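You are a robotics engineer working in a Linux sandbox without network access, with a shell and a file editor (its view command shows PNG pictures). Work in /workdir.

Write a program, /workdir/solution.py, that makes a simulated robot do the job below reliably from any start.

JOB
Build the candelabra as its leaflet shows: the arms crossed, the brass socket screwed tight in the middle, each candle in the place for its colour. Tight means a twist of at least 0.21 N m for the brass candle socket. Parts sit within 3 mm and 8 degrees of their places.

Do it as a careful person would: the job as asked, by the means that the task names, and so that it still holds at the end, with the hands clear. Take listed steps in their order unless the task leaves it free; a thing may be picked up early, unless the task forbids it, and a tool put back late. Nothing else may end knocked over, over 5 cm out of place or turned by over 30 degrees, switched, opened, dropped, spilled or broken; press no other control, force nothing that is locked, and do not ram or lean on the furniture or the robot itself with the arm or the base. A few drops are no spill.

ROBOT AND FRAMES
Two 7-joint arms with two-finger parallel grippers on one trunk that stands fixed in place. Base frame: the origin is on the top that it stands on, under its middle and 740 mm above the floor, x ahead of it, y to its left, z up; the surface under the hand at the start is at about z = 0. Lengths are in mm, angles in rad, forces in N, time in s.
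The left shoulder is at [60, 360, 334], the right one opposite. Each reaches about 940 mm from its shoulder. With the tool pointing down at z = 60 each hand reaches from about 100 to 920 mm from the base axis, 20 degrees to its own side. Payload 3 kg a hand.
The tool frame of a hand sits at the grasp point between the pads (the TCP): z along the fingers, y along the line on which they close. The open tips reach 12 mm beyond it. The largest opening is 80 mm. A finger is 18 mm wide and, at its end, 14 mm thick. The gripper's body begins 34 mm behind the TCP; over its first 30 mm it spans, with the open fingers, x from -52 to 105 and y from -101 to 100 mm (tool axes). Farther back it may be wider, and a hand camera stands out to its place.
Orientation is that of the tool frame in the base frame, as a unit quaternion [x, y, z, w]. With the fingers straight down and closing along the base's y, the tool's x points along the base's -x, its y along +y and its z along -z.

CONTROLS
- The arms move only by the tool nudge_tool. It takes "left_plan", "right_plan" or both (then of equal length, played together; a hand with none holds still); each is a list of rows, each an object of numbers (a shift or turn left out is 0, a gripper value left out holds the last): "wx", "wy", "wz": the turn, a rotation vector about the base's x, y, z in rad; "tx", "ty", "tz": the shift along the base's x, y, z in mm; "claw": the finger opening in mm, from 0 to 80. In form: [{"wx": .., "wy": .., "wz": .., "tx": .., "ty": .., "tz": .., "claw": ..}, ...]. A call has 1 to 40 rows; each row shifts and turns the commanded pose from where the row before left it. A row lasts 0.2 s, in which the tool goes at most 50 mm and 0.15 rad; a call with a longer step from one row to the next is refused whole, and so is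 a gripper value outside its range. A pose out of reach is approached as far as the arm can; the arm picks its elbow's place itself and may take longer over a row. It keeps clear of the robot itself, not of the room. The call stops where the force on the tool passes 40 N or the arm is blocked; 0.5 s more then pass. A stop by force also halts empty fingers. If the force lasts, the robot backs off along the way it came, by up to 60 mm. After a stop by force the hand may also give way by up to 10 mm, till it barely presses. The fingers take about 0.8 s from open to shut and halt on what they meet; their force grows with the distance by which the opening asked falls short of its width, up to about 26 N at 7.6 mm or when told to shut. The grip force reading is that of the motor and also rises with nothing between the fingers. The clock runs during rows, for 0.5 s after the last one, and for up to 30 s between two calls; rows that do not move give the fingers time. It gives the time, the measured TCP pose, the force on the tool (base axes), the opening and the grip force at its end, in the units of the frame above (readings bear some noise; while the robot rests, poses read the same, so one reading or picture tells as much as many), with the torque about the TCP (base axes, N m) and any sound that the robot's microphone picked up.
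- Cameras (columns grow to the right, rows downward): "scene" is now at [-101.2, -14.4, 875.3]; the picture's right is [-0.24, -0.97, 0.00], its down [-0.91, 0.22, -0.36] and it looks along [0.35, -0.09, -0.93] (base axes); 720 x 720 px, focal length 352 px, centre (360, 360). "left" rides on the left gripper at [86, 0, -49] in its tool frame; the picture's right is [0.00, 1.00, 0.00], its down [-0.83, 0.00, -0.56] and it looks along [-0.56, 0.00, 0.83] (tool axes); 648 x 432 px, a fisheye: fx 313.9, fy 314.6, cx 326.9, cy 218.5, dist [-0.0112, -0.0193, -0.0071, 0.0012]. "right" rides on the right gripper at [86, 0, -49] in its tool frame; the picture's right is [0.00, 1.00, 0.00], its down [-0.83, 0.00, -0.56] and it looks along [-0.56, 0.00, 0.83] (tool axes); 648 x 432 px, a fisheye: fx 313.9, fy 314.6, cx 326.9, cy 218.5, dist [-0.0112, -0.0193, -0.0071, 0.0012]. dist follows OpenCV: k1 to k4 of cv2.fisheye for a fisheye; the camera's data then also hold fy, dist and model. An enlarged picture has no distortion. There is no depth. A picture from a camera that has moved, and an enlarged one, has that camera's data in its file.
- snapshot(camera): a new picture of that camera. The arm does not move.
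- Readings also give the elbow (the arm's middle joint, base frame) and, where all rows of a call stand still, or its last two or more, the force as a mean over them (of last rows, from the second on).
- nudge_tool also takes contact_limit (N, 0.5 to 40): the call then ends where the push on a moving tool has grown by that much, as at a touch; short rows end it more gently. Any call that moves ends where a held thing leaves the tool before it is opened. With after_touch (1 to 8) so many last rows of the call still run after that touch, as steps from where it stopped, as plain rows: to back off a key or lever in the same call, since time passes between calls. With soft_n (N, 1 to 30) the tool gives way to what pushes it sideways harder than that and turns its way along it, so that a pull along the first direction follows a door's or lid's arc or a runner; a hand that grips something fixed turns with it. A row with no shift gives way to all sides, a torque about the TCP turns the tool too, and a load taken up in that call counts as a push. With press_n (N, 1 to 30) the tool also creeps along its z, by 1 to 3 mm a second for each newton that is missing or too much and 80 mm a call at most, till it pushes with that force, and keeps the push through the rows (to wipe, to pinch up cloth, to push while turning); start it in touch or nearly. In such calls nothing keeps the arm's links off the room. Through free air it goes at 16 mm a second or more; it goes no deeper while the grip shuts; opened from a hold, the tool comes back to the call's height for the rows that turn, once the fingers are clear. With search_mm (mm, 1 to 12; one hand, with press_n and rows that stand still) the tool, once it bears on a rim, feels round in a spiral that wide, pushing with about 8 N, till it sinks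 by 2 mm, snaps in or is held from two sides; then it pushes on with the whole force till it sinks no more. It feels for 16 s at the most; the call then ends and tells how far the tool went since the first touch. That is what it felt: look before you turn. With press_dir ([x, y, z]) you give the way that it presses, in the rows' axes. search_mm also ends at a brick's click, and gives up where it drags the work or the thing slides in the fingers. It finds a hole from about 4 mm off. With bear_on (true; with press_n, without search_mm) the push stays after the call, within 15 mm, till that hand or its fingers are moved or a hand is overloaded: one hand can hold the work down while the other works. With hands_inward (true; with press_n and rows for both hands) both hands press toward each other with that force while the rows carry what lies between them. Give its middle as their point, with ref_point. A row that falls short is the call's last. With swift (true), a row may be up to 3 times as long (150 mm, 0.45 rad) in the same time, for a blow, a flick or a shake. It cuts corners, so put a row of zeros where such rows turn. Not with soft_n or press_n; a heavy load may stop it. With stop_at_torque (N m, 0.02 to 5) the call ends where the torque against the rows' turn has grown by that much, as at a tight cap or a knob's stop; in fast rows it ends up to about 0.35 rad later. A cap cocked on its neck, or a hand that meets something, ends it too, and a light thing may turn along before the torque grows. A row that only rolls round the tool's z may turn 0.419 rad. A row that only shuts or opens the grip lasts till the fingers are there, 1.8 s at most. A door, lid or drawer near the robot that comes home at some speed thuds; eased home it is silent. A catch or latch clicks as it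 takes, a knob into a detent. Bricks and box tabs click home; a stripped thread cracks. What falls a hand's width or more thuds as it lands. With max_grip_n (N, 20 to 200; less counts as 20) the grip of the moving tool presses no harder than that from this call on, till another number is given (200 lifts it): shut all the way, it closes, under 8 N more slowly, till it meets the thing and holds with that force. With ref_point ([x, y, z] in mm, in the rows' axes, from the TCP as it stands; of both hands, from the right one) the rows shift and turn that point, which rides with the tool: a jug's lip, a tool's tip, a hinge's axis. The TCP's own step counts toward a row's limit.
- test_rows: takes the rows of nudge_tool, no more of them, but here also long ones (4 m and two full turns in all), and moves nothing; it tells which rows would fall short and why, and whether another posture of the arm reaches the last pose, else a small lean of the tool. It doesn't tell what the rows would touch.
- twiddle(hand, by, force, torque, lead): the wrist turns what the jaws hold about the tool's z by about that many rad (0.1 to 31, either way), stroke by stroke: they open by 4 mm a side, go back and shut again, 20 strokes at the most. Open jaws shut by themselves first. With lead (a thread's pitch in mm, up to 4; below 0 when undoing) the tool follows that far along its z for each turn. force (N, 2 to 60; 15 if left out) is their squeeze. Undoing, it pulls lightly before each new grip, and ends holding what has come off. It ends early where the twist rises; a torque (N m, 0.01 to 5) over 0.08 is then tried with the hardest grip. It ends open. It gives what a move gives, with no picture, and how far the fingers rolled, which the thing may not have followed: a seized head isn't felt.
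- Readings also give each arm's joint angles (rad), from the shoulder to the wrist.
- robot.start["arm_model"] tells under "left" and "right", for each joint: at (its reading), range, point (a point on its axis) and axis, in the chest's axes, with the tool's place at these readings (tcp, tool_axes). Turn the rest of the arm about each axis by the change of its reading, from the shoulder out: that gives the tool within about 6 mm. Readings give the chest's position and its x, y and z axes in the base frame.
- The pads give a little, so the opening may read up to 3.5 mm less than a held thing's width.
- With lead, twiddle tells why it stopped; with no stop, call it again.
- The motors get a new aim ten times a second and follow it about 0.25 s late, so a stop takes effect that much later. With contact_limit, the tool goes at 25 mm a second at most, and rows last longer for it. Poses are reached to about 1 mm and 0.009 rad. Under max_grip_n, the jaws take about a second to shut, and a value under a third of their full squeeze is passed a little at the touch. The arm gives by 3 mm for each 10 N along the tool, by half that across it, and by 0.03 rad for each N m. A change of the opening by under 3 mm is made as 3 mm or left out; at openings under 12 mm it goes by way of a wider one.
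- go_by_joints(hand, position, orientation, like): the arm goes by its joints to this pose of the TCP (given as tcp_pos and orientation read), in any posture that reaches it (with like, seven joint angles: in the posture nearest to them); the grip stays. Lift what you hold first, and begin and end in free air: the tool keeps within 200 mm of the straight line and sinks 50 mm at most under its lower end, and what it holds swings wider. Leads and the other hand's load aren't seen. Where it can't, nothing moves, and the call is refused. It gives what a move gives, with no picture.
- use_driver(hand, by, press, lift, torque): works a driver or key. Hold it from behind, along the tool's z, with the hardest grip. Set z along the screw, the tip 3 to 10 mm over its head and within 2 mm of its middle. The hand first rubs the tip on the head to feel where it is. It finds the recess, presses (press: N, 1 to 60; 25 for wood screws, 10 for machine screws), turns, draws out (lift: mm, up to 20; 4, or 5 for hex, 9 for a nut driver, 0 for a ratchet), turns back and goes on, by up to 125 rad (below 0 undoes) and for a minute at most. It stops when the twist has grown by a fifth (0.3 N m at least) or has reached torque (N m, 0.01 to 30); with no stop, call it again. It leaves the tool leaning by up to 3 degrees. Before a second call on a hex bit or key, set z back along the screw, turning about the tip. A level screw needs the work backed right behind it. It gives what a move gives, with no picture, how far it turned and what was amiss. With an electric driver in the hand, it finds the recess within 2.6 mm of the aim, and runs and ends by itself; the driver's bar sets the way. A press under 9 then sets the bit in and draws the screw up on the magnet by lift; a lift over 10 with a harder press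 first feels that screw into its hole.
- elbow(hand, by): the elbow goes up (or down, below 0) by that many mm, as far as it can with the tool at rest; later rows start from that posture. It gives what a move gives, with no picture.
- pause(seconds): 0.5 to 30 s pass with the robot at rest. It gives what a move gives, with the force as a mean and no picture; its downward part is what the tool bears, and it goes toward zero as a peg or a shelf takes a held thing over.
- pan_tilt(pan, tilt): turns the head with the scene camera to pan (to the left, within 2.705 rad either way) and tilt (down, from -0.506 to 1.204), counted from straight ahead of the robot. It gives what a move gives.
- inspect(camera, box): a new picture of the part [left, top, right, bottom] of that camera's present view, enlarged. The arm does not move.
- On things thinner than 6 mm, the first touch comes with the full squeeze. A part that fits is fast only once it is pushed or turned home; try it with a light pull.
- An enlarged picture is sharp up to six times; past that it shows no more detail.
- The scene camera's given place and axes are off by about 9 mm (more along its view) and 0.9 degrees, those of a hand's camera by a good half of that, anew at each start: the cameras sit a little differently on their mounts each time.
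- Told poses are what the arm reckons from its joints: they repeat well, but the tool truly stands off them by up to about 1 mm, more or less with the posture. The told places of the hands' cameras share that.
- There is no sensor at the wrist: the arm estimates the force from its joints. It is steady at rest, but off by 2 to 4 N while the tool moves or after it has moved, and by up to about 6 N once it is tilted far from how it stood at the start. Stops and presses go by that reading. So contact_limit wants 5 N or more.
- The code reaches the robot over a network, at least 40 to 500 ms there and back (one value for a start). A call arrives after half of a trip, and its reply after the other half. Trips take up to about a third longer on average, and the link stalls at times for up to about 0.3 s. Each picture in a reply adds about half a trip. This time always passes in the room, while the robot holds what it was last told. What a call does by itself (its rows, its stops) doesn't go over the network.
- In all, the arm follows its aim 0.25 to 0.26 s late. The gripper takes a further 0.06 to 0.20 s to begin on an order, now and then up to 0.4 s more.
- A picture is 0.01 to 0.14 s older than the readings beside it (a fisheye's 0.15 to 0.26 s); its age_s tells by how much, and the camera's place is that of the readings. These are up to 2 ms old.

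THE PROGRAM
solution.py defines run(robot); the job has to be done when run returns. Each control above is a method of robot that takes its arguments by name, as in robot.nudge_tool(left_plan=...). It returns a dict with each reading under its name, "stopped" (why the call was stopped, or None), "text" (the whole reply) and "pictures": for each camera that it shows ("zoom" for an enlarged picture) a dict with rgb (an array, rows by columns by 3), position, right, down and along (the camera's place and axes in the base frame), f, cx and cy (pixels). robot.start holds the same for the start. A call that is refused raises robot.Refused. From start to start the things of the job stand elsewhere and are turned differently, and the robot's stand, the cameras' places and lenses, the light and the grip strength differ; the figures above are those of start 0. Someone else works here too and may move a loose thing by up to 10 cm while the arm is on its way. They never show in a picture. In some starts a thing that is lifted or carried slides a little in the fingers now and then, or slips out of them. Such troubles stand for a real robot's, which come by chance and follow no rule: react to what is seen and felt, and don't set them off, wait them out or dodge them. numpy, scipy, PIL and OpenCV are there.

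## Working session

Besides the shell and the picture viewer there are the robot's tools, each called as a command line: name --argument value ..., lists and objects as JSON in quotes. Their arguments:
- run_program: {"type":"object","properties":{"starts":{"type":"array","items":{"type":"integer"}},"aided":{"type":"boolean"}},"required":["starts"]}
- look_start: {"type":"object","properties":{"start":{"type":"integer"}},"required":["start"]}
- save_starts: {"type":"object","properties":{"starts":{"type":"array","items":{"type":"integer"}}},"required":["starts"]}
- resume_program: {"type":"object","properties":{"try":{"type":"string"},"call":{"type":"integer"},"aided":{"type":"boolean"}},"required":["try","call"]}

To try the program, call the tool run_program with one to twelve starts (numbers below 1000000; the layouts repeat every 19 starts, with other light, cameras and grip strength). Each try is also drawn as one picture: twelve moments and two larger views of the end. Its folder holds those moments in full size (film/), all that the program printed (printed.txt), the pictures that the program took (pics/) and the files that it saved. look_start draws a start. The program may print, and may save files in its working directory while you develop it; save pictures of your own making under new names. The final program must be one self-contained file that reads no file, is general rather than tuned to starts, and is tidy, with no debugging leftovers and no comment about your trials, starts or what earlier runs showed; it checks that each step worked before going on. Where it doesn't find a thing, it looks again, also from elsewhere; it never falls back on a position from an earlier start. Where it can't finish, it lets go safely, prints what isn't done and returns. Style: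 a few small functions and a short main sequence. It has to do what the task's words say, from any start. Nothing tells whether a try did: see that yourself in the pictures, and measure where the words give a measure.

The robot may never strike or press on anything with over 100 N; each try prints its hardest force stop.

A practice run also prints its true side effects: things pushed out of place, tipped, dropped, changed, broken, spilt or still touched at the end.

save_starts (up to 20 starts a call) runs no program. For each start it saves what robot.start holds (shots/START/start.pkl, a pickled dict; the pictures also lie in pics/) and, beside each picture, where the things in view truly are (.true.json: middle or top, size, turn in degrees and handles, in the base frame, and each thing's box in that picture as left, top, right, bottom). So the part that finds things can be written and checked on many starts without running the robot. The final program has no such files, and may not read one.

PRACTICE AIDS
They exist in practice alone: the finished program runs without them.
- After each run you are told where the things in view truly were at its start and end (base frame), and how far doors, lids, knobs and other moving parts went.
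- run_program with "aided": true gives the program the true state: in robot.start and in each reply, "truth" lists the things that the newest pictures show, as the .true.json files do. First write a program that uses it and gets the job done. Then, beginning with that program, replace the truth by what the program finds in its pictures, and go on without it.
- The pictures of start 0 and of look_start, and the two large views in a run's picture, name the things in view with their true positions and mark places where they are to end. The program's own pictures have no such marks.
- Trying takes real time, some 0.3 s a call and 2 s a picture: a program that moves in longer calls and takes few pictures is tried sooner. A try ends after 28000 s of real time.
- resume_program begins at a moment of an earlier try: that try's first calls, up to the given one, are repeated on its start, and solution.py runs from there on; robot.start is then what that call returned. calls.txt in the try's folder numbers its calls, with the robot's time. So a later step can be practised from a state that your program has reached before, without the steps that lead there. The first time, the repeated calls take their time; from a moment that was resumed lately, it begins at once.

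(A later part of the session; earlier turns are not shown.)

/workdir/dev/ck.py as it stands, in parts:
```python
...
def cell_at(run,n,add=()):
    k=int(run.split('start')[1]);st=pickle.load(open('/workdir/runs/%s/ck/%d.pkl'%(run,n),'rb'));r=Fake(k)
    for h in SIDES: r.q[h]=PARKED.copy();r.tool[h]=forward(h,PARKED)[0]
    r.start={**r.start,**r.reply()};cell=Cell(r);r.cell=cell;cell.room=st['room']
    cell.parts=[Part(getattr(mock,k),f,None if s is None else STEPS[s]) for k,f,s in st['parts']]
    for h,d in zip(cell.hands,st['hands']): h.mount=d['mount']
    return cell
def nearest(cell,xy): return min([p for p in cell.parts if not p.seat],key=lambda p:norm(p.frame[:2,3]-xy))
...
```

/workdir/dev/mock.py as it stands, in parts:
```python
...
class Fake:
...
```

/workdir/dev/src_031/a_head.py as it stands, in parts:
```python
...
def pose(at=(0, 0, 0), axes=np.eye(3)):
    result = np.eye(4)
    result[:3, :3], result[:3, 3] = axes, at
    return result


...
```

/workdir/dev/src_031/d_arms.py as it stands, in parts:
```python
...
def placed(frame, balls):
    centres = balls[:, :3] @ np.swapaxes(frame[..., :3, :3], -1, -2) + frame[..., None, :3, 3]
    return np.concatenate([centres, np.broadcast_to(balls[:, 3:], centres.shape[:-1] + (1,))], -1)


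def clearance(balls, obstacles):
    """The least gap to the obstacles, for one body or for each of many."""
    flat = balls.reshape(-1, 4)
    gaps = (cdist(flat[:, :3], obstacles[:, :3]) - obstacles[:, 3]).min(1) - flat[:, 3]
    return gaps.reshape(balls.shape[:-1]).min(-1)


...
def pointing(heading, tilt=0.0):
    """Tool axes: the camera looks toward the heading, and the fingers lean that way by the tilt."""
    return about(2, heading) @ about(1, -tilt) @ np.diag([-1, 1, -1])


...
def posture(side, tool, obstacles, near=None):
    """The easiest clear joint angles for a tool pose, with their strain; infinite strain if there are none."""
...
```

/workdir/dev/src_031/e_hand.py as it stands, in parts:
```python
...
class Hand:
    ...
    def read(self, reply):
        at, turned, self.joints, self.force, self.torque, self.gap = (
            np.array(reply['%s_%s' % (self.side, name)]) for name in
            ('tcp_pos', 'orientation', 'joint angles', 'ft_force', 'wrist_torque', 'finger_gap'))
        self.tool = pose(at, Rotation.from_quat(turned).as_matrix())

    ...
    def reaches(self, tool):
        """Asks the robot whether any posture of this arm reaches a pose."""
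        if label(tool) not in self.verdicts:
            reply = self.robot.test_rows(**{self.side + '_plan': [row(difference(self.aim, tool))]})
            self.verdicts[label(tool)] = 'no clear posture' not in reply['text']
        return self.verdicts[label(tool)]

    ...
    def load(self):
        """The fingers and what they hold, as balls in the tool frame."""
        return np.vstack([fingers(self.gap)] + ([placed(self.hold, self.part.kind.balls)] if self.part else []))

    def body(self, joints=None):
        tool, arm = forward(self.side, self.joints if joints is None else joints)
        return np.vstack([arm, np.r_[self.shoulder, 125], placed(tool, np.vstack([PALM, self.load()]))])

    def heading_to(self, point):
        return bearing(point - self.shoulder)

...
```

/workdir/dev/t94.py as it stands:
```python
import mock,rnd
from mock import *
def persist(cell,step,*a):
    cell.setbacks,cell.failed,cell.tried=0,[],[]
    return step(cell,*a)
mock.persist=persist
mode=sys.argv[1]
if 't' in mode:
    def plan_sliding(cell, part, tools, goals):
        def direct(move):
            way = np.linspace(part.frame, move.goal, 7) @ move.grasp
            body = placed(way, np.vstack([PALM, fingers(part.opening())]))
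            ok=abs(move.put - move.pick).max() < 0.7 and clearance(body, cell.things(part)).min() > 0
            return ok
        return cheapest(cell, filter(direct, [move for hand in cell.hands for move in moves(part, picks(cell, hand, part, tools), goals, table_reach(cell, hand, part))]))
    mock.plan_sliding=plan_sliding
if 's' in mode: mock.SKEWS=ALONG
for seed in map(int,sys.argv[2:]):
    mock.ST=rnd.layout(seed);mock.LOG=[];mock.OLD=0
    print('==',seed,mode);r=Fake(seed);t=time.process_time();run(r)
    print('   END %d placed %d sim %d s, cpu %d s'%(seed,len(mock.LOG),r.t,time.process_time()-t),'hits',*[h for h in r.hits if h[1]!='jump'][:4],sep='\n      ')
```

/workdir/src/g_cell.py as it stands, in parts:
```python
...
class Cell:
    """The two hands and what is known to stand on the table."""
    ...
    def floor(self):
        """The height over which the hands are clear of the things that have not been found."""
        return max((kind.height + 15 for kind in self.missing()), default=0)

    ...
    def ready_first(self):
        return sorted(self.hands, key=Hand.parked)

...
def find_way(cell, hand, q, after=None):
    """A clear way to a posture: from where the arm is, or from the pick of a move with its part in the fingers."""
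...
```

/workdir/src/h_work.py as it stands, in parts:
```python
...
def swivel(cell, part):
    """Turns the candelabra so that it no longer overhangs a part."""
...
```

```bash
cd /workdir; cat dev/t106.py; cat dev/ck.py; cat dev/mock.py; cat dev/inject.py; cat solution.py | head -40; cat dev/devsol.py
```

```text
from ck import *
for run,n,xy in(('031_start41',865,(293,-2)),('031_start42',815,(465,292)),('031_start44',949,(239,-164))):
    cell=cell_at(run,n);print(run,[STEPS.index(p.seat) for p in cell.parts if p.seat][-3:],[p.kind.name for p in cell.parts if not p.seat])
    for a in (0,.52,.79,1.05,2.1,2.36,2.6):
        foot=rolled(cell.foot.frame,-a);trial=copy(cell);trial.parts=[p for p in cell.parts if p.kind in (RACK,*CANDLES)];out=[]
        c=clearance(finished(foot),trial.things());trial.parts.append(Part(FOOT,foot));h=[hemmed_in(trial,p,cell.hands) for k in CANDLES for p in trial.loose(k)]
        for seat in STEPS:
            if not cell.seated(seat): out.append(min(seat_cost(trial,x,seat) for x in cell.hands))
            trial.parts.append(Part(seat.kind,trial.place(seat),seat))
        print(a,round(c),sum(h),np.array(out))
"""cell from a checkpoint, with the fake robot"""
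import mock,glob,pickle,time
from mock import *
def cell_at(run,n,add=()):
    k=int(run.split('start')[1]);st=pickle.load(open('/workdir/runs/%s/ck/%d.pkl'%(run,n),'rb'));r=Fake(k)
    for h in SIDES: r.q[h]=PARKED.copy();r.tool[h]=forward(h,PARKED)[0]
    r.start={**r.start,**r.reply()};cell=Cell(r);r.cell=cell;cell.room=st['room']
    cell.parts=[Part(getattr(mock,k),f,None if s is None else STEPS[s]) for k,f,s in st['parts']]
    for h,d in zip(cell.hands,st['hands']): h.mount=d['mount']
    return cell
def nearest(cell,xy): return min([p for p in cell.parts if not p.seat],key=lambda p:norm(p.frame[:2,3]-xy))
def show(m):
    if not m: return None
    T=m.part.frame@m.grasp
    return '%s cost %.1f tool %s z %s -> %s'%(m.hand.side,m.cost,T[:3,3],T[:3,2],m.goal[:3,3])
"""kinematic dry run: python mock.py run_dir ..."""
import glob,sys,pickle,numpy as np
np.set_printoptions(suppress=True,precision=2,linewidth=170)
for f in sorted(glob.glob('/workdir/src/*.py')): exec(compile(open(f).read(),f,'exec'),globals())
import time,json,builtins
class Refused(Exception): pass
CORE=np.vstack([chain((0,-77.3,-54),(0,77.3,-54),17,13),[(76.5,0,-68.4,18)],chain((-33.9,-7,-51.7),(-33.9,7,-51.7),10,2)])
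class Fake:
    Refused=Refused
    def __init__(s,k):
        s.start=pickle.load(open('/workdir/shots/%d/start.pkl'%(k%19),'rb'));s.t=0;s.n=0;s.oracle=0;s.hits=[];s.turned=0
        s.q={h:np.array(s.start[h+'_joint angles']) for h in SIDES};s.gap={h:80. for h in SIDES}
        s.tool={h:pose(s.start[h+'_tcp_pos'],Rotation.from_quat(s.start[h+'_orientation']).as_matrix()) for h in SIDES}
    def reply(s,stopped=None):
        s.n+=1;r=dict(stopped=stopped,text='')
        for h in SIDES: r.update({h+'_tcp_pos':s.tool[h][:3,3],h+'_orientation':Rotation.from_matrix(s.tool[h][:3,:3]).as_quat(),h+'_joint angles':s.q[h],h+'_ft_force':[0,0,0],h+'_wrist_torque':[0,0,0],h+'_finger_gap':s.gap[h]})
        return r
    def check(s,h,tool,q,what):
        c=s.cell;hand=next(x for x in c.hands if x.side==h)
        body=np.vstack([forward(h,q)[1],placed(tool,PALM)])
        g=clearance(body,np.vstack([TABLE,c.things(hand.part,c.handled),c.other(hand).body()]))
        if g<0: s.hits.append((s.n,what,round(float(g)),tool[:3,3].round(),[p.kind.name for p in c.parts if clearance(body,p.balls())<0],int(clearance(body[:,None],np.vstack([TABLE,c.things(hand.part,c.handled),c.other(hand).body()])).argmin())))
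    def go_by_joints(s,hand,position,orientation,like):
        like=np.array(like)
        for q in np.linspace(s.q[hand],like,8): s.check(hand,forward(hand,q)[0],q,'joints')
        s.t+=1.8+abs(like-s.q[hand]).max()*.9;s.q[hand]=like;s.tool[hand]=pose(position,Rotation.from_quat(orientation).as_matrix());return s.reply()
    def nudge_tool(s,left_plan=None,right_plan=None,**k):
        h='left' if left_plan else 'right';T=s.tool[h];stop=None
        for r in left_plan or right_plan:
            d=np.array([r.get(c,0) for c in('tx','ty','tz','wx','wy','wz')]);assert norm(d[:3])<=50 and norm(d[3:])<=.15,d
            T=pose(T[:3,3]+d[:3],turn(d[3:])@T[:3,:3]);s.t+=.2
            if 'claw' in r: s.gap[h]=r['claw'] or s.gripped(h);s.t+=.7
            if 'stop_at_torque' in k:
                s.turned-=d[5]
                if s.turned>25: stop='torque';break
        qs=inverse(h,T)
        if not len(qs): s.hits.append((s.n,'unreachable',0))
        else:
            q=posture(h,T,np.vstack([TABLE,TRUNK]),s.q[h])[0]
            if q is None or abs(q-s.q[h]).max()>1 and 'stop_at_torque' not in k and abs(yaw_of(T@inv(s.tool[h])))<.3: s.hits.append((s.n,'jump',s.q[h].round(2),None if q is None else q.round(2)));q=qs[abs(qs-s.q[h]).max(1).argmin()]
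            s.q[h]=q
        s.tool[h]=T;s.check(h,T,s.q[h],'nudge');s.t+=1;return s.reply(stop)
    def gripped(s,h):
        p=s.cell.handled;return (p.kind.height if abs(p.frame[:3,2]@s.tool[h][:3,1])>.7 else p.kind.width)-1
    def pause(s,seconds): s.t+=seconds+.5;return s.reply()
    def test_rows(s,left_plan=None,right_plan=None):
        s.oracle+=1;s.t+=.3;h='left' if left_plan else 'right';r=(left_plan or right_plan)[0];d=np.array([r[c] for c in('tx','ty','tz','wx','wy','wz')])
        T=s.tool[h];T=pose(T[:3,3]+d[:3],turn(d[3:])@T[:3,:3]);B=placed(T,CORE);B=B[B[:,2]<330]
        bad=len(B) and (cdist(B[:,:2],[(63.2,353.7),(63.2,-353.7)])-B[:,3:]).min()<107.8
        return dict(text='no clear posture' if bad else '')
def locate(cell,hand,part): pass
def measure_peg(cell,hand,seat,yaw): hand.robot.t+=6;return upright(cell.place(seat)[:3,3],yaw)
def sighted(hand,kind,place): return place
def orient(cell):
    if not next(lookouts(cell,cell.foot.middle()),None): raise Setback('no lookout')
def track_foot(cell):
    if not next(vantages(cell,cell.ready_first(),lambda hand:[cell.foot.frame[:3,3]]),None): raise Setback('no vantage')
def survey(cell,kinds): cell.parts+=[p for p in cell.all if p not in cell.parts]
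def prepare(cell):
    r=cell.hands[0].robot;r.cell=cell;rise(cell);cell.room=ST['room'];cell.all=[Part(globals()[n],f) for n,f,s in ST['parts']];survey(cell,0)
    n=ST['room'][:,3].argmax();cell.room=np.vstack([TRUNK,ST['room'][n]+(8+7*OLD,0,0,0),ST['room'][n+1:]])
_sa=set_aside
def set_aside(cell,part,*a):
    was=part.frame[:2,3];ok=_sa(cell,part,*a);print('  aside',part.kind.name,was.round(),'->',part.frame[:2,3].round(),'lies' if part.lies() else '','' if ok else 'FAILED');return ok
_tr=travel
def travel(cell,hand,q,goal=None):
    try: _tr(cell,hand,q,goal)
    except Setback: print('  travel failed',sys._getframe(1).f_code.co_name,hand.side,hand.tool[:3,3],hand.joints,q);raise
_dr=slide
def slide(cell,m,o): print("  drag",m.part.kind.name,m.part.frame[:2,3].round(),"->",m.goal[:2,3].round(),round(m.cost,1));_dr(cell,m,o);m.part.frame=m.goal;m.part.vetted=False
def tighten(hand): return .3 if hand.robot.turned>25 else 0
_re=rehearse
def rehearse(cell,foot):
    c=_re(cell,foot);print('  rehearse',foot[:2,3].round(),round(yaw_of(foot),2),round(c,2));return c
_po=put_on
def put_on(cell,move,seat): _po(cell,move,seat);LOG.append('%s%.1f'%(move.hand.side[0],move.cost))
_ps=plan_stroke
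def plan_stroke(cell,socket,toll):
    m=_ps(cell,socket,toll);print('  stroke',m and (m.hand.side,round(difference(socket.frame,m.goal)[5],2),round(m.cost,1)));return m
if __name__=='__main__':
    for a in sys.argv[1:]:
        k=int(a.split('start')[1]);paths=sorted(glob.glob('/workdir/runs/%s/ck/*.pkl'%a),key=lambda p:int(p.split('/')[-1][:-4]))
        ST=pickle.load(open(paths[-1] if a.startswith('012') else paths[0],'rb'));LOG=[];OLD=a<'016'
        print('==',a);r=Fake(k);t=time.process_time();run(r)
        print('  ',' '.join(LOG));print('   sim %d s, calls %d, oracle %d, cpu %d s'%(r.t,r.n,r.oracle,time.process_time()-t),'hits',*[h for h in r.hits if h[1]!='jump'][:8],sep='\n      ')
"""practice only: lets parts fall on purpose to exercise the recovery"""
import numpy as np,wrap
from wrap import say,G
def install(K,p=.25,first=0,tries=6,span=(.15,.95),lift=.4,special=False):
    rng=np.random.default_rng(K);take0=G['take'];state=dict(step=0,n=0)
    fill0=G['fill'];pose,about,raised=G['pose'],G['about'],G['raised']
    def fill(cell,seat):
        state['step']=G['STEPS'].index(seat)
        if special and state['step']>8: raise wrap.Capped()
        return fill0(cell,seat)
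    G['fill']=fill
    def drop(hand,part,how):
        hand.part=None;hand.jaws(part.opening());say('INJECT',how,part.kind.name,hand.tool[:3,3]);raise G['Setback']('injected')
    def flip(cell,part):
        ways={h:G['holds'](cell,h,part,G['TILTS']) for h in cell.hands}
        for spot in G['free_spots'](cell,part,cell.things(part)):
            goals=[G['rolled'](pose(spot+(0,0,68),about(0,1.9)@about(2,sp)),y) for y in G['HEADINGS'] for sp in G['HEADINGS']]
            m=G['cheapest'](cell,[m for h in cell.hands for m in G['moves'](part,ways[h],goals,G['table_reach'](cell,h,part))])
            if m:
                take0(cell,m);tool=m.goal@m.grasp;G['travel'](cell,m.hand,m.put,raised(tool,50));m.hand.glide(tool,10);drop(m.hand,part,'flip')
        say('INJECT no flip')
    def take(cell,move):
        hand=move.hand;part=move.part
        if hand.part or cell.setbacks or part.kind is G['FOOT'] or state['step']<first: return take0(cell,move)
        if special:
            if part.kind is G['PAN'] and state['step']>=5: flip(cell,part)
            if False and part.kind in G['ARMS'] and state['step']>0:
                G['seize'](cell,move);hand.glide(raised(hand.aim,95),12);hand.hover=hand.aim[2,3]+1
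                hand.glide(hand.aim@pose(axes=about(0,rng.choice([-1,1])*1.15)),rest=2)
                hand.part=None;hand.jaws(50);say('INJECT roll',part.kind.name);hand.glide(hand.aim@pose((0,0,-20)));hand.glide(raised(part.frame@move.grasp,120));raise G['Setback']('injected')
            return take0(cell,move)
        if rng.random()>p: return take0(cell,move)
        if rng.random()<lift:
            G['seize'](cell,move);hand.glide(raised(hand.aim,33),12)
            if part.kind not in G['CANDLES']: hand.glide(hand.aim@pose(axes=about(1,rng.uniform(-.45,.45))))
            drop(hand,part,'lift')
        take0(cell,move);way=G['find_way'](cell,hand,move.put)
        u=rng.uniform(*span)*(len(way)-1);n=int(u);q=way[n]+(u-n)*(way[n+1]-way[n]);hand.hover=0
        for i in range(n): hand.swing(way[i],way[i+1])
        hand.swing(way[n],q);a=G['forward'](hand.side,q)[0]
        d=G['difference'](a,G['forward'](hand.side,q+.05*(way[n+1]-q))[0])*20
        d*=min(1,50/max(np.linalg.norm(d[:3]),1),.3/max(np.linalg.norm(d[3:]),.01))/3
        hand.part=None;rows=[G['row'](d) for _ in range(3)];rows[0]['claw']=float(part.opening());hand.nudge(rows);hand.aim=hand.tool
        say('INJECT way',part.kind.name,hand.tool[:3,3]);raise G['Setback']('injected')
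    G['take']=take
    def persist(cell,step,*arguments):
        cell.setbacks,cell.failed,cell.tried,cell.refuted=0,[],[],[]
        for attempt in range(tries):
            try:
                if attempt: G['recover'](cell)
                return step(cell,*arguments)
            except cell.troubles as s: G['print']('Setback:',s)
        raise G['Setback']('gave up')
    G['persist']=persist

def corner(K):
    """puts parts in tight spots once the site is ready"""
    import types
    g=types.SimpleNamespace(**G);rng=np.random.default_rng(K);mr0=G['make_room'];done=[]
    def put(cell,part,goals):
        found=[m for h in cell.hands for m in g.moves(part,g.holds(cell,h,part,g.TILTS),goals,g.table_reach(cell,h,part,True))]
        m=g.cheapest(cell,found)
        if not m: return False
        hand,tool=m.hand,m.goal@m.grasp;G['take'](cell,m);G['travel'](cell,hand,m.put);hand.back=-tool[:3,2]
        hand.glide(g.shifted(tool,12*hand.back));hand.probe(13,2.5,8);g.let_go(hand);part.frame=m.goal;part.vetted=True;hand.lift()
        say('INJECT put',part.kind.name,m.goal[:3,3],'lies' if part.lies() else 'stands');return True
    def poses(kind,at,lying):
        rest=g.rests(kind)[lying];up=g.pose((0,0,8*lying))
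        return [up@g.upright((*at[:2],0),y)@rest@g.pose(axes=g.about(2,s)) for y in g.HEADINGS[::2] for s in g.HEADINGS[::2][:12 if lying else 1]]
    def make_room(cell):
        mr0(cell)
        if done or cell.held(): return
        done.append(1);rack=cell.loose(g.RACK)[0]
        for _ in range(6):
            seat=g.STEPS[11+rng.integers(2)];a=rng.uniform(0,6.3);at=cell.place(seat)[:3,3]+rng.uniform(5,30)*np.array([np.cos(a),np.sin(a),0])
            if g.norm(at[:2]-cell.foot.frame[:2,3])>80 and put(cell,cell.loose(g.SILVER_SOCKET)[0],poses(g.SILVER_SOCKET,at,K%2)): break
        kind=[g.COLLAR,g.ROUND_BEAD,g.COLLAR,g.BRASS_SOCKET,g.LONG_BEAD][K%5]
        for _ in range(6):
            at=g.carry(rack.frame,(rng.uniform(-100,100),rng.choice([-1,1])*(24.5+kind.width/2),0))
            if put(cell,cell.loose(kind)[0],poses(kind,at,0)): break
    G['make_room']=make_room
import sys,os; sys.path.insert(0,'/workdir/dev')
os.environ['OMP_NUM_THREADS']=os.environ['OPENBLAS_NUM_THREADS']='1'
import wrap,inject
wrap.S.cap=2800
K=int(os.getcwd().split('start')[-1])
if K>=40: inject.corner(K)
else: inject.install(K+1000,p=.33,tries=8,span=(.05,.7),lift=.4)
run=wrap.guarded(wrap.G['run'])
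import sys,os; sys.path.insert(0,'/workdir/dev')
os.environ['OMP_NUM_THREADS']=os.environ['OPENBLAS_NUM_THREADS']='1'
import wrap
wrap.S.cap=3200
run=wrap.guarded(wrap.G['run'])
```

```bash
cd /workdir; cat src/a_head.py src/d_arms.py src/e_hand.py
```

```text
"""Builds the candelabra of the leaflet with two arms and their hand cameras.

Lengths are in mm, angles in rad. A pose is a 4 x 4 matrix in the base frame.
"""
from collections import Counter
from copy import copy
from dataclasses import dataclass
from functools import cache
from itertools import accumulate, chain as concatenated, groupby, islice, product

import cv2
import numpy as np
from numpy.linalg import inv, norm
from scipy import ndimage
from scipy.optimize import least_squares
from scipy.sparse.csgraph import dijkstra
from scipy.spatial.distance import cdist
from scipy.spatial.transform import Rotation


class Setback(Exception):
    """A step went wrong in a way that another try may mend."""


# ---------------------------------------------------------------- geometry

UP = np.array([0, 0, 1])


def pose(at=(0, 0, 0), axes=np.eye(3)):
    result = np.eye(4)
    result[:3, :3], result[:3, 3] = axes, at
    return result


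def turn(vector):
    return Rotation.from_rotvec(vector).as_matrix()


def about(axis, angle):
    """Rotation matrices about x (0), y (1) or z (2), for one angle or many."""
    i, j = (axis + 1) % 3, (axis + 2) % 3
    result = np.zeros(np.shape(angle) + (3, 3))
    result[..., axis, axis] = 1
    result[..., i, i] = result[..., j, j] = np.cos(angle)
    result[..., j, i], result[..., i, j] = np.sin(angle), -np.sin(angle)
    return result


def upright(at, yaw=0.0):
    return pose(at, about(2, yaw))


def shifted(frame, by):
    return pose(frame[:3, 3] + by, frame[:3, :3])


def raised(frame, by):
    return shifted(frame, (0, 0, by))


def rolled(frame, by):
    return pose(frame[:3, 3], about(2, by) @ frame[:3, :3])


def carry(frame, points):
    return np.asarray(points) @ frame[:3, :3].T + frame[:3, 3]


def yaw_of(frame):
    return bearing(frame[:, 0])


def bearing(vector):
    return np.arctan2(vector[1], vector[0])


def lean_of(frame):
    return np.arccos(np.clip(frame[2, 2], -1, 1))


def unit(vectors):
    return vectors / np.maximum(norm(vectors, axis=-1, keepdims=True), 1e-9)


def difference(start, end):
    """The shift and the rotation vector that take one pose to another."""
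    return np.r_[end[:3, 3] - start[:3, 3], Rotation.from_matrix(end[:3, :3] @ start[:3, :3].T).as_rotvec()]


def label(frame):
    return (np.round(frame, 2) + 0.0).tobytes()


def grid(reach, step):
    """Offsets on a lattice; reach and step hold one value for each axis."""
    axes = [s * np.arange(-round(r / s), round(r / s) + 1) for r, s in np.broadcast(reach, step)]
    return np.stack(np.meshgrid(*axes), -1).reshape(-1, len(axes))


# ---------------------------------------------------------------- the arms and the room they need

SIDES = {'right': -1, 'left': 1}
LOWEST = np.array([-2.862, -1.728, -2.862, 0.105, -2.862, -0.576, -3.648])
HIGHEST = np.array([2.862, 1.728, 2.862, 3.037, 2.862, 3.124, 2.077])
PARKED = np.array([-0.95, -0.5, 0, 2.35, 0, 0.3, 0])
CROSSROADS = np.array([(swing, 0, 0, 2.0, 0, 1.15, roll) for swing in (-0.9, 0, 0.9) for roll in (-2, 0)])
RETREATS = np.array([[(0, 0, 4), (4, 0, 3)], [(3, 3, 3), (3, -3, 3)], [(0, 4, 3), (0, -4, 3)], [(2, 0, 4), (4, 0, 1)]])
CHANCE = np.random.default_rng(0)
SHOULDER, UPPER_ARM, FOREARM, WRIST = np.array([(60, -360, 334), (82.5, 0, 316), (-82.5, 0, 384), (-88, 0, 207)])


def chain(start, end, radius, count):
    """Balls in a row. Bodies are given as balls: x, y, z and radius."""
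    return np.c_[np.linspace(start, end, count), np.full(count, radius)]


def placed(frame, balls):
    centres = balls[:, :3] @ np.swapaxes(frame[..., :3, :3], -1, -2) + frame[..., None, :3, 3]
    return np.concatenate([centres, np.broadcast_to(balls[:, 3:], centres.shape[:-1] + (1,))], -1)


def clearance(balls, obstacles):
    """The least gap to the obstacles, for one body or for each of many."""
    flat = balls.reshape(-1, 4)
    gaps = (cdist(flat[:, :3], obstacles[:, :3]) - obstacles[:, 3]).min(1) - flat[:, 3]
    return gaps.reshape(balls.shape[:-1]).min(-1)


FAR = 1e7
TABLE = np.array([(300, 0, -FAR, FAR)])
TRUNK = np.vstack([chain((0, 0, 20), (0, 0, 800), 42, 22), [(40, 0, 80, 42)]]
                  + [chain((60, y, 30), (60, y, 250), 76, 6) for y in (-360, 360)]
                  + [chain((-20, y - 30, 40), (-20, y + 30, 40), 85, 2) for y in (-360, 360)]
                  + [chain((58, y - 72, 5), (58, y + 72, 5), 26, 2) for y in (-360, 360)]
                  + [chain((85, y - 35, -15), (85, y + 35, -15), 50, 3) for y in (-360, 360)])
COLUMNS = {side: chain((62, 354 * sign, 30), (62, 354 * sign, 334), 76, 11) for side, sign in SIDES.items()}
PALM = np.vstack([chain((0, -87, -51), (0, 87, -51), 17, 13), chain((0, -78, -82), (0, 78, -82), 28, 7),
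                  [(94, 0, -65, 21), (60, 0, -84, 14), (0, 60, -140, 32), (0, -60, -140, 32)],
                  chain((-42, -7, -56), (-42, 7, -56), 13, 2), [(-38, 0, -76, 20)],
                  chain((0, 0, -140), (0, 0, -215), 48, 3)])


def fingers(gap):
    return np.array([(0, side * (gap / 2 + out), z, radius) for side in (-1, 1)
                     for out, z, radius in ((7, 5, 10), (8, -7, 11), (16, -24, 13))])


def pointing(heading, tilt=0.0):
    """Tool axes: the camera looks toward the heading, and the fingers lean that way by the tilt."""
    return about(2, heading) @ about(1, -tilt) @ np.diag([-1, 1, -1])


def forward(side, q):
    """The tool's pose and the arm's balls for one set of joint angles or for many."""
    mirror = np.array([1, -SIDES[side], 1])
    turns = list(accumulate((about(axis, q[..., n]) for n, axis in enumerate((2, 1, 2, 1, 2, 1, 2))), np.matmul))
    elbow = SHOULDER + turns[2] @ UPPER_ARM
    wrist = elbow + turns[3] @ FOREARM
    tool = np.zeros(q.shape[:-1] + (4, 4)) + np.eye(4)
    tool[..., :3, :3], tool[..., :3, 3] = turns[6] * np.outer(mirror, mirror), (wrist + turns[5] @ WRIST) * mirror
    links = [(elbow, 95), (wrist, 60), (wrist + 75 * turns[5][..., 1], 50), (wrist - 75 * turns[5][..., 1], 50)]
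    links += [(wrist + turns[3] @ (0, 0, -back), 72) for back in (110, 200, 290)]
    links += [(SHOULDER + turns[2] @ (0, 0, up), 85) for up in (110, 220)]
    return tool, np.stack([np.insert(centre * mirror, 3, radius, -1) for centre, radius in links], -2)


def inverse(side, tool):
    """All joint angles that reach a tool pose, in fine steps of the last joint."""
    mirror = np.array([1, -SIDES[side], 1])
    q7 = np.arange(LOWEST[6], HIGHEST[6], 0.02)
    hand = tool[:3, :3] * np.outer(mirror, mirror) @ about(2, -q7)
    span = tool[:3, 3] * mirror - hand @ WRIST - SHOULDER
    upper, fore = norm(UPPER_ARM), norm(FOREARM)
    with np.errstate(invalid='ignore'):
        q4 = np.arccos(((span ** 2).sum(1) - upper ** 2 - fore ** 2) / (2 * upper * fore))
        q4 += np.arctan2(UPPER_ARM[0], UPPER_ARM[2]) - np.arctan2(FOREARM[0], FOREARM[2])
        in_forearm, in_hand = about(1, -q4) @ UPPER_ARM + FOREARM, np.einsum('nji,nj->ni', hand, span)
        roll = np.arcsin(-in_hand[:, 1] / in_forearm[:, 0])
    found = []
    for q5, sign in product((roll, np.pi - roll), (1, -1)):
        q6 = np.arctan2(in_forearm[:, 0] * np.cos(q5), in_forearm[:, 2]) - np.arctan2(in_hand[:, 0], in_hand[:, 2])
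        arm = hand @ about(1, -q6) @ about(2, -q5) @ about(1, -q4)
        found.append(np.c_[np.arctan2(sign * arm[:, 1, 2], sign * arm[:, 0, 2]), sign * np.arccos(np.clip(arm[:, 2, 2], -1, 1)),
                           np.arctan2(sign * arm[:, 2, 1], -sign * arm[:, 2, 0]), q4, q5, q6, q7])
    q = (np.vstack(found) - LOWEST) % (2 * np.pi) + LOWEST
    return q[((q > LOWEST + 0.04) & (q < HIGHEST - 0.04)).all(1)]


def own_room(side, tool, arm):
    """How far the wrist and the palm stay outside the margins that the robot keeps around its bases."""
    palm = clearance(placed(tool, PALM), np.vstack(list(COLUMNS.values())))
    return np.minimum(clearance(arm[..., 1:2, :], COLUMNS[side]) - 94, palm - 22)


def posture(side, tool, obstacles, near=None):
    """The easiest clear joint angles for a tool pose, with their strain; infinite strain if there are none."""
    q = inverse(side, tool)[::2]
    if len(q):
        arm = forward(side, q)[1]
        room = own_room(side, tool, arm)
        strain = 5 * np.maximum(0.35 - np.minimum(q - LOWEST, HIGHEST - q), 0).sum(1) + 0.1 * np.maximum(20 - room, 0)
        strain += 0.4 * abs(q[:, [2, 4]]).sum(1) + 0.1 * abs(q[:, 6]) + 3 * np.maximum(1 - q[:, 3], 0)
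        order = np.argsort(strain if near is None else strain + 2 * abs(q - near).sum(1))
        few = order[((room > -15) & (arm[:, 0, 2] > 330))[order]][:24:2]
        for n in few[clearance(arm[few], obstacles) > 8] if len(few) else ():
            return q[n], strain[n]
    return None, np.inf


def trails(side, q, tools, obstacles):
    """Tells whether an arm can follow these tool poses from a posture, smoothly and clear of the obstacles."""
    for tool in tools:
        before, q = q, min(inverse(side, tool), key=lambda option: norm(option - q), default=q + 1)
        if abs(q - before).max() > 0.4 or clearance(forward(side, q)[1], obstacles) < 5:
            return False
    return True


def retreats(side, q, direction, obstacles):
    """The postures on the way as the tool backs off along a line."""
    tool = forward(side, q)[0]
    for far in (50, 110, 180, 280):
        q = posture(side, shifted(tool, far * unit(direction)), obstacles, q)[0]
        if q is None:
            return
        yield q


def shortest(stops, tolls, room, margin, dead_ends):
    """The quickest way over the stops from the first to the second that keeps the margin where it can, or None."""
    need = np.minimum(room(stops) - 3, margin)
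    lengths = cdist(stops, stops, 'chebyshev') + tolls + tolls[:, None]
    for leg in dead_ends:
        lengths[np.ix_(*cdist(leg, stops, 'chebyshev') < 0.08)] = 0

    @cache
    def blocked(a, b):
        path = np.linspace(stops[a], stops[b], int(lengths[a, b] / 0.07))
        return any((room(some) < need[[a, b]].min(0)).any() for some in (path[2::6], path))

    while True:
        before, way = dijkstra(lengths, indices=0, return_predecessors=True)[1], [1]
        while way[0] > 0:
            way.insert(0, before[way[0]])
        if way[0] < 0:
            return None
        leg = next((leg for leg in zip(way, way[1:]) if blocked(*leg)), None)
        if leg is None:
            return stops[way]
        lengths[leg] = lengths[leg[::-1]] = 0


def route(side, start, goal, obstacles, floor, load, trail, dead_ends):
    """A clear way over the floor between two postures, as postures between which the joints go straight, or None.

    Where it is hard to find, the postures of earlier ways and random ones are tried too."""
    def room(q):
        tool, arm = forward(side, q)
        body = np.concatenate([arm, placed(tool, np.vstack([PALM, load]))], -2)
        return np.concatenate([clearance(body[..., None, :], obstacles), body[..., 2] - body[..., 3] - floor,
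                               own_room(side, tool, arm)[..., None] + 10], -1)

    usual = [start, goal]
    for margin, known, directions in zip((20, 15, 10, 5), (CROSSROADS, trail, (), ()), RETREATS):
        usual += [q for q in known if room(q).min() > 4]
        usual += [q for end, direction in product((start, goal), directions)
                  for q in retreats(side, end, direction, obstacles) if room(q).min() > 4]
        detours = np.clip(CHANCE.choice(usual, 60) + CHANCE.normal(0, 0.02 * margin + 0.05, (60, 7)), LOWEST + 0.2, HIGHEST - 0.2)
        stops = np.vstack([usual, detours[room(detours).min(1) > margin + 8]])
        way = shortest(stops, np.where(np.arange(len(stops)) < len(usual), 0.3, 1.5), room, margin, dead_ends)
        if way is not None:
            return way
# ---------------------------------------------------------------- a hand

def row(step):
    return dict(zip(('tx', 'ty', 'tz', 'wx', 'wy', 'wz'), map(float, step)))


class Hand:
    """One arm with its gripper and its camera."""

    def __init__(self, robot, side):
        self.robot, self.side = robot, side
        self.shoulder = SHOULDER * (1, -SIDES[side], 1)
        self.read(robot.start)
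        self.aim, self.hover, self.back = self.tool, 0, UP     # the height and the way that it has come down from
        self.lens = robot.start['pictures'][side]
        self.camera = inv(self.tool) @ View(self.lens, np.eye(4)).told
        self.mount = np.eye(4)
        self.part = self.hold = self.span = None
        self.verdicts, self.trail, self.dead_ends = {}, [], []

    def read(self, reply):
        at, turned, self.joints, self.force, self.torque, self.gap = (
            np.array(reply['%s_%s' % (self.side, name)]) for name in
            ('tcp_pos', 'orientation', 'joint angles', 'ft_force', 'wrist_torque', 'finger_gap'))
        self.tool = pose(at, Rotation.from_quat(turned).as_matrix())

    def call(self, control, **arguments):
        reply = getattr(self.robot, control)(**arguments)
        self.read(reply)
        reply['stopped'] = reply['stopped'] or 'out of reach' in reply['text']
        if reply['stopped']:
            self.aim = self.tool
        if self.part and (self.gap < 0.6 * self.span or 'left the tool' in reply['text']):
            part, self.part = self.part, None
            self.jaws(part.opening() - 4)
            raise Setback('the %s slipped out of the fingers' % part.kind.name)
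        return reply

    def nudge(self, rows, **options):
        return self.call('nudge_tool', **{self.side + '_plan': rows}, **options)['stopped']

    def follow(self, poses, step=25, rest=0, **options):
        """Goes straight from pose to pose, step mm a row. Tells whether it came through without a stop."""
        rows = []
        for goal in poses:
            way, self.aim = difference(self.aim, goal), goal
            count = int(min(max(norm(way[:3]) / step, norm(way[3:]) / min(step / 150, 0.14)) + 1, 36))
            rows += [row(way / count)] * count
        rows += [{'tx': 0}] * rest
        return not any(self.nudge(rows[n:n + 40], **options) for n in range(0, len(rows), 40))

    def glide(self, goal, step=25, rest=0, **options):
        return self.follow([goal], step, rest, **options)

    def probe(self, depth, step, limit):
        """Goes on down till the push has grown by the limit, or by the whole depth."""
        start = self.aim
        if not self.glide(shifted(start, -depth * self.back), step, contact_limit=limit):
            self.aim = shifted(start, (self.tool - start)[:3, 3] @ self.back * self.back)

    def feel_in(self, push):
        """Feels round for the hole while the held part bears on its rim."""
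        self.nudge([{'tx': 0}] * 2, press_n=push, search_mm=3)
        self.aim = self.tool

    def lift(self):
        """Goes back up the way that the hand came down."""
        if self.aim[2, 3] < self.hover - 1:
            self.glide(shifted(self.aim, (self.hover - self.aim[2, 3]) * self.back / self.back[2]), 15)

    def go(self, q, goal):
        """Asks the robot to go to a pose by its joints. Tells whether it agreed."""
        try:
            self.call('go_by_joints', hand=self.side, position=goal[:3, 3].tolist(), like=q.tolist(),
                      orientation=Rotation.from_matrix(goal[:3, :3]).as_quat().tolist())
        except self.robot.Refused:
            return False
        return True

    def swing(self, start, end, goal=None):
        """Goes from posture to posture, in stages so short that the tool keeps near the straight line. Tells whether it arrived."""
        poses = forward(self.side, np.linspace(start, end, 15))[0]
        path, goal = poses[:, :3, 3], poses[-1] if goal is None else goal
        bowed = norm(path - np.linspace(path[0], path[-1], 15), axis=1).max() > 150 or path[:, 2].min() < path[[0, -1], 2].min() - 35
        if bowed or not self.go(end, goal):
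            if bowed or abs(end - start).max() > 0.5:
                return self.swing(start, (start + end) / 2) and self.swing((start + end) / 2, end, goal)
            self.follow([poses[7], goal], 30)
        self.aim = goal if norm(self.tool - goal) < 5 else self.tool
        return norm(self.tool - goal) < 10

    def reaches(self, tool):
        """Asks the robot whether any posture of this arm reaches a pose."""
        if label(tool) not in self.verdicts:
            reply = self.robot.test_rows(**{self.side + '_plan': [row(difference(self.aim, tool))]})
            self.verdicts[label(tool)] = 'no clear posture' not in reply['text']
        return self.verdicts[label(tool)]

    def jaws(self, opening, **options):
        self.nudge([{'claw': float(np.clip(opening, 0, 80))}], **options)

    def rest(self, seconds=0.5):
        self.call('pause', seconds=seconds)

    def overview(self):
        return View(self.robot.snapshot(camera=self.side)['pictures'][self.side], self.mount)

    def look(self, point, radius):
        """An enlarged view of the ball around a point."""
        lens = View(self.lens, self.mount)
        local = carry(lens.frame @ inv(self.tool @ self.camera @ self.mount), point)
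        half = np.clip(radius * lens.pixels_per_mm(local), 54, 200)
        x, y = np.clip(lens.project(local), half, np.array(lens.rgb.shape[1::-1]) - half)
        reply = self.robot.inspect(camera=self.side, box=[int(x - half), int(y - half), int(x + half), int(y + half)])
        return View(reply['pictures']['zoom'], self.mount)

    def load(self):
        """The fingers and what they hold, as balls in the tool frame."""
        return np.vstack([fingers(self.gap)] + ([placed(self.hold, self.part.kind.balls)] if self.part else []))

    def body(self, joints=None):
        tool, arm = forward(self.side, self.joints if joints is None else joints)
        return np.vstack([arm, np.r_[self.shoulder, 125], placed(tool, np.vstack([PALM, self.load()]))])

    def heading_to(self, point):
        return bearing(point - self.shoulder)

    def parked(self):
        return norm(self.tool - forward(self.side, PARKED)[0]) < 15
```

```bash
cd /workdir/dev; cat > t107.py <<'E'
from ck import *
import mock
def tf(cell):
    foot=cell.foot
    print('foot',foot.frame[:3,3],[ (h.side,h.tool[:3,3],h.joints,h.hover) for h in cell.hands], cell.floor())
    for off,hand in product((0,-1.1,1.1),cell.ready_first()):
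        target=foot.frame[:3,3]
        camera = pose(axes=pointing(hand.heading_to(target) + off, -0.35)) @ hand.camera
        tool=pose(target - 460 * camera[:3, 2], camera[:3, :3]) @ inv(hand.camera)
        obstacles = np.vstack([TABLE, cell.obstacles(hand)])
        q, strain = posture(hand.side, tool, obstacles, hand.joints)
        print(off,hand.side,tool[:3,3],strain,clearance(placed(tool, np.vstack([PALM, hand.load()])), obstacles),hand.reaches(tool),q is not None and find_way(cell,hand,q) is not None, clearance(hand.body(),obstacles))
    raise SystemExit
mock.track_foot=tf
for run,n,xy in(('031_start41',865,(293,-2)),):
    cell=cell_at(run,n);p=nearest(cell,xy);t=time.time();cell.all=list(cell.parts)
    mock.LOG=[];cell.site_ready=True
    for q in cell.parts: q.vetted=True
    swivel(cell,p)
E
OMP_NUM_THREADS=1 timeout 250 python t107.py
```

```text
  rehearse [220.  61.] 1.72 7
  rehearse [220.  61.] 1.46 7
  rehearse [220.  61.] 1.2 7
  rehearse [220.  61.] 0.15 7
  rehearse [220.  61.] -0.11 7
  rehearse [220.  61.] -0.37 7
  stroke ('right', np.float64(-0.79), np.float64(10.5))
foot [220.35  61.39   0.  ] [('right', array([220.35,  61.39, 201.9 ]), array([ 0.51, -0.1 ,  0.7 ,  2.54,  0.11,  0.68,  1.39]), np.float64(201.90000000000083)), ('left', array([370.72, 794.5 , 584.69]), array([-0.95, -0.5 ,  0.  ,  2.35,  0.  ,  0.3 ,  0.  ]), 0)] 0
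0 right [1214.47  388.63 -227.92] inf -629.682150926441 True False -117.0
0 left [ 881.64 -275.74   -0.49] inf -295.9791677426547 True False -117.0
-1.1 right [ 962.92 -676.14 -227.92] inf -388.51712854765356 True False -117.0
-1.1 left [ 219.85 -680.88   -0.49] inf -15.165774047374725 True False -117.0
1.1 right [ 379.63 1095.8  -227.92] inf -242.56112309545279 True False -117.0
1.1 left [820.76 497.82  -0.49] inf -246.77037402242422 True False -117.0
```

```bash
cd /workdir/dev; python - <<'E'
s=open('ck.py').read()
s=s.replace("""r=Fake(k)
""","""r=Fake(k);cams=[h.camera for h in Cell(r).hands]
""").replace("""h.mount=d['mount']""","""h.mount=d['mount']
    for h,c in zip(cell.hands,cams): h.camera=c""")
open('ck.py','w').write(s)
E
OMP_NUM_THREADS=1 timeout 500 python -u t105.py 2>&1 | grep -v rehearse
```

```text
  stroke ('right', np.float64(-0.79), np.float64(5.6))
031_start41 right cost 5.6 tool [220.35  61.39 151.9 ] z [ 0.  0. -1.] -> [220.35  61.39 122.9 ] 7.9s
  stroke ('right', np.float64(-0.79), np.float64(5.6))
  aside silver socket [293.  -2.] -> [293.  -2.] lies 
  aside silver socket [293.  -2.] -> [380. -63.] lies 
  aside silver socket [380. -63.] -> [390. -60.]  
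['r0.8', 'l3.8', 'l2.8', 'l1.3', 'r1.4', 'l1.9'] [(86, 'jump', array([-0.1 ,  0.16,  0.  ,  2.73, -0.  ,  0.26,  1.47]), array([ 0.96,  0.01, -1.06,  2.74,  0.03,  0.4 ,  1.45]))]
  stroke ('left', np.float64(-0.79), np.float64(3.9))
031_start42 left cost 3.9 tool [469.7  400.43 151.9 ] z [ 0.  0. -1.] -> [469.7  400.43 122.9 ] 5.5s
  stroke ('left', np.float64(-0.79), np.float64(3.9))
  aside silver socket [466. 292.] -> [466. 292.]  
  aside silver socket [466. 292.] -> [570. 120.]  
['l0.7', 'l1.3', 'l1.2', 'l1.0', 'l0.8', 'r0.8'] [(97, 'jump', array([-0.16,  0.11, -0.07,  2.42,  0.01,  0.61, -2.03]), array([-1.24,  0.01,  1.02,  2.39, -0.01,  0.75, -2.01]))]
  stroke ('left', np.float64(-0.79), np.float64(5.0))
031_start44 left cost 5.0 tool [268.7  -83.47 151.9 ] z [ 0.  0. -1.] -> [268.7  -83.47 122.9 ] 4.0s
  stroke ('left', np.float64(-0.79), np.float64(5.0))
  aside silver socket [ 240. -165.] -> [ 240. -165.]  
  aside silver socket [ 240. -165.] -> [ 370. -300.]  
['l0.3', 'l1.7', 'l1.0', 'l1.1', 'l0.5', 'l0.7'] []
```

```bash
cd /workdir/dev; (OMP_NUM_THREADS=1 timeout 250 python mock.py 024_start122 2>&1 | tail -8) & (OMP_NUM_THREADS=1 timeout 200 python -u t94.py n 303 302 2>&1 | tail -14); wait
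```

```text
  aside round bead [ 7. 89.] -> [510. 220.]  
  aside short arm [249. 160.] -> [530. 320.]  
  aside drip pan [ 84. -64.] -> [ 370. -160.]  
  aside brass socket [227. 326.] -> [450. 140.]  
  stroke ('left', np.float64(-2.88), np.float64(4.6))
   l0.4 l0.5 l0.5 l0.6 r2.8 l1.5 l0.6 l3.1 l3.7 r5.4 r5.2 r1.8 l2.3 l1.6 l0.5 r1.8 r0.6 r0.9 r0.9 l6.0
   sim 1159 s, calls 436, oracle 115, cpu 40 s
      hits
  aside drip pan [ 242. -518.] -> [230.  20.]  
  aside silver socket [ 459. -366.] -> [510. -40.]  
   END 303 placed 20 sim 1272 s, cpu 36 s
      hits
== 302 n
  rehearse [333.  20.] 0.12 1.4
  rehearse [333.  20.] 1.69 1.35
  aside long bead [193. 322.] -> [450. 400.]  
  aside long arm [273. 280.] -> [210. 200.]  
  aside drip pan [216. -42.] -> [ 190. -100.]  
  aside brass socket [339. 350.] -> [310. 200.]  
  stroke ('right', np.float64(-2.62), np.float64(5.1))
   END 302 placed 20 sim 1155 s, cpu 36 s
      hits
```

```bash
cd /workdir; cp -r src dev/src_032; head -8 solution.py
```

```text
import sys,os; sys.path.insert(0,'/workdir/dev')
os.environ['OMP_NUM_THREADS']=os.environ['OPENBLAS_NUM_THREADS']='1'
import wrap,inject
wrap.S.cap=2800
K=int(os.getcwd().split('start')[-1])
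if K>=40: inject.corner(K)
else: inject.install(K+1000,p=.33,tries=8,span=(.05,.7),lift=.4)
run=wrap.guarded(wrap.G['run'])
```

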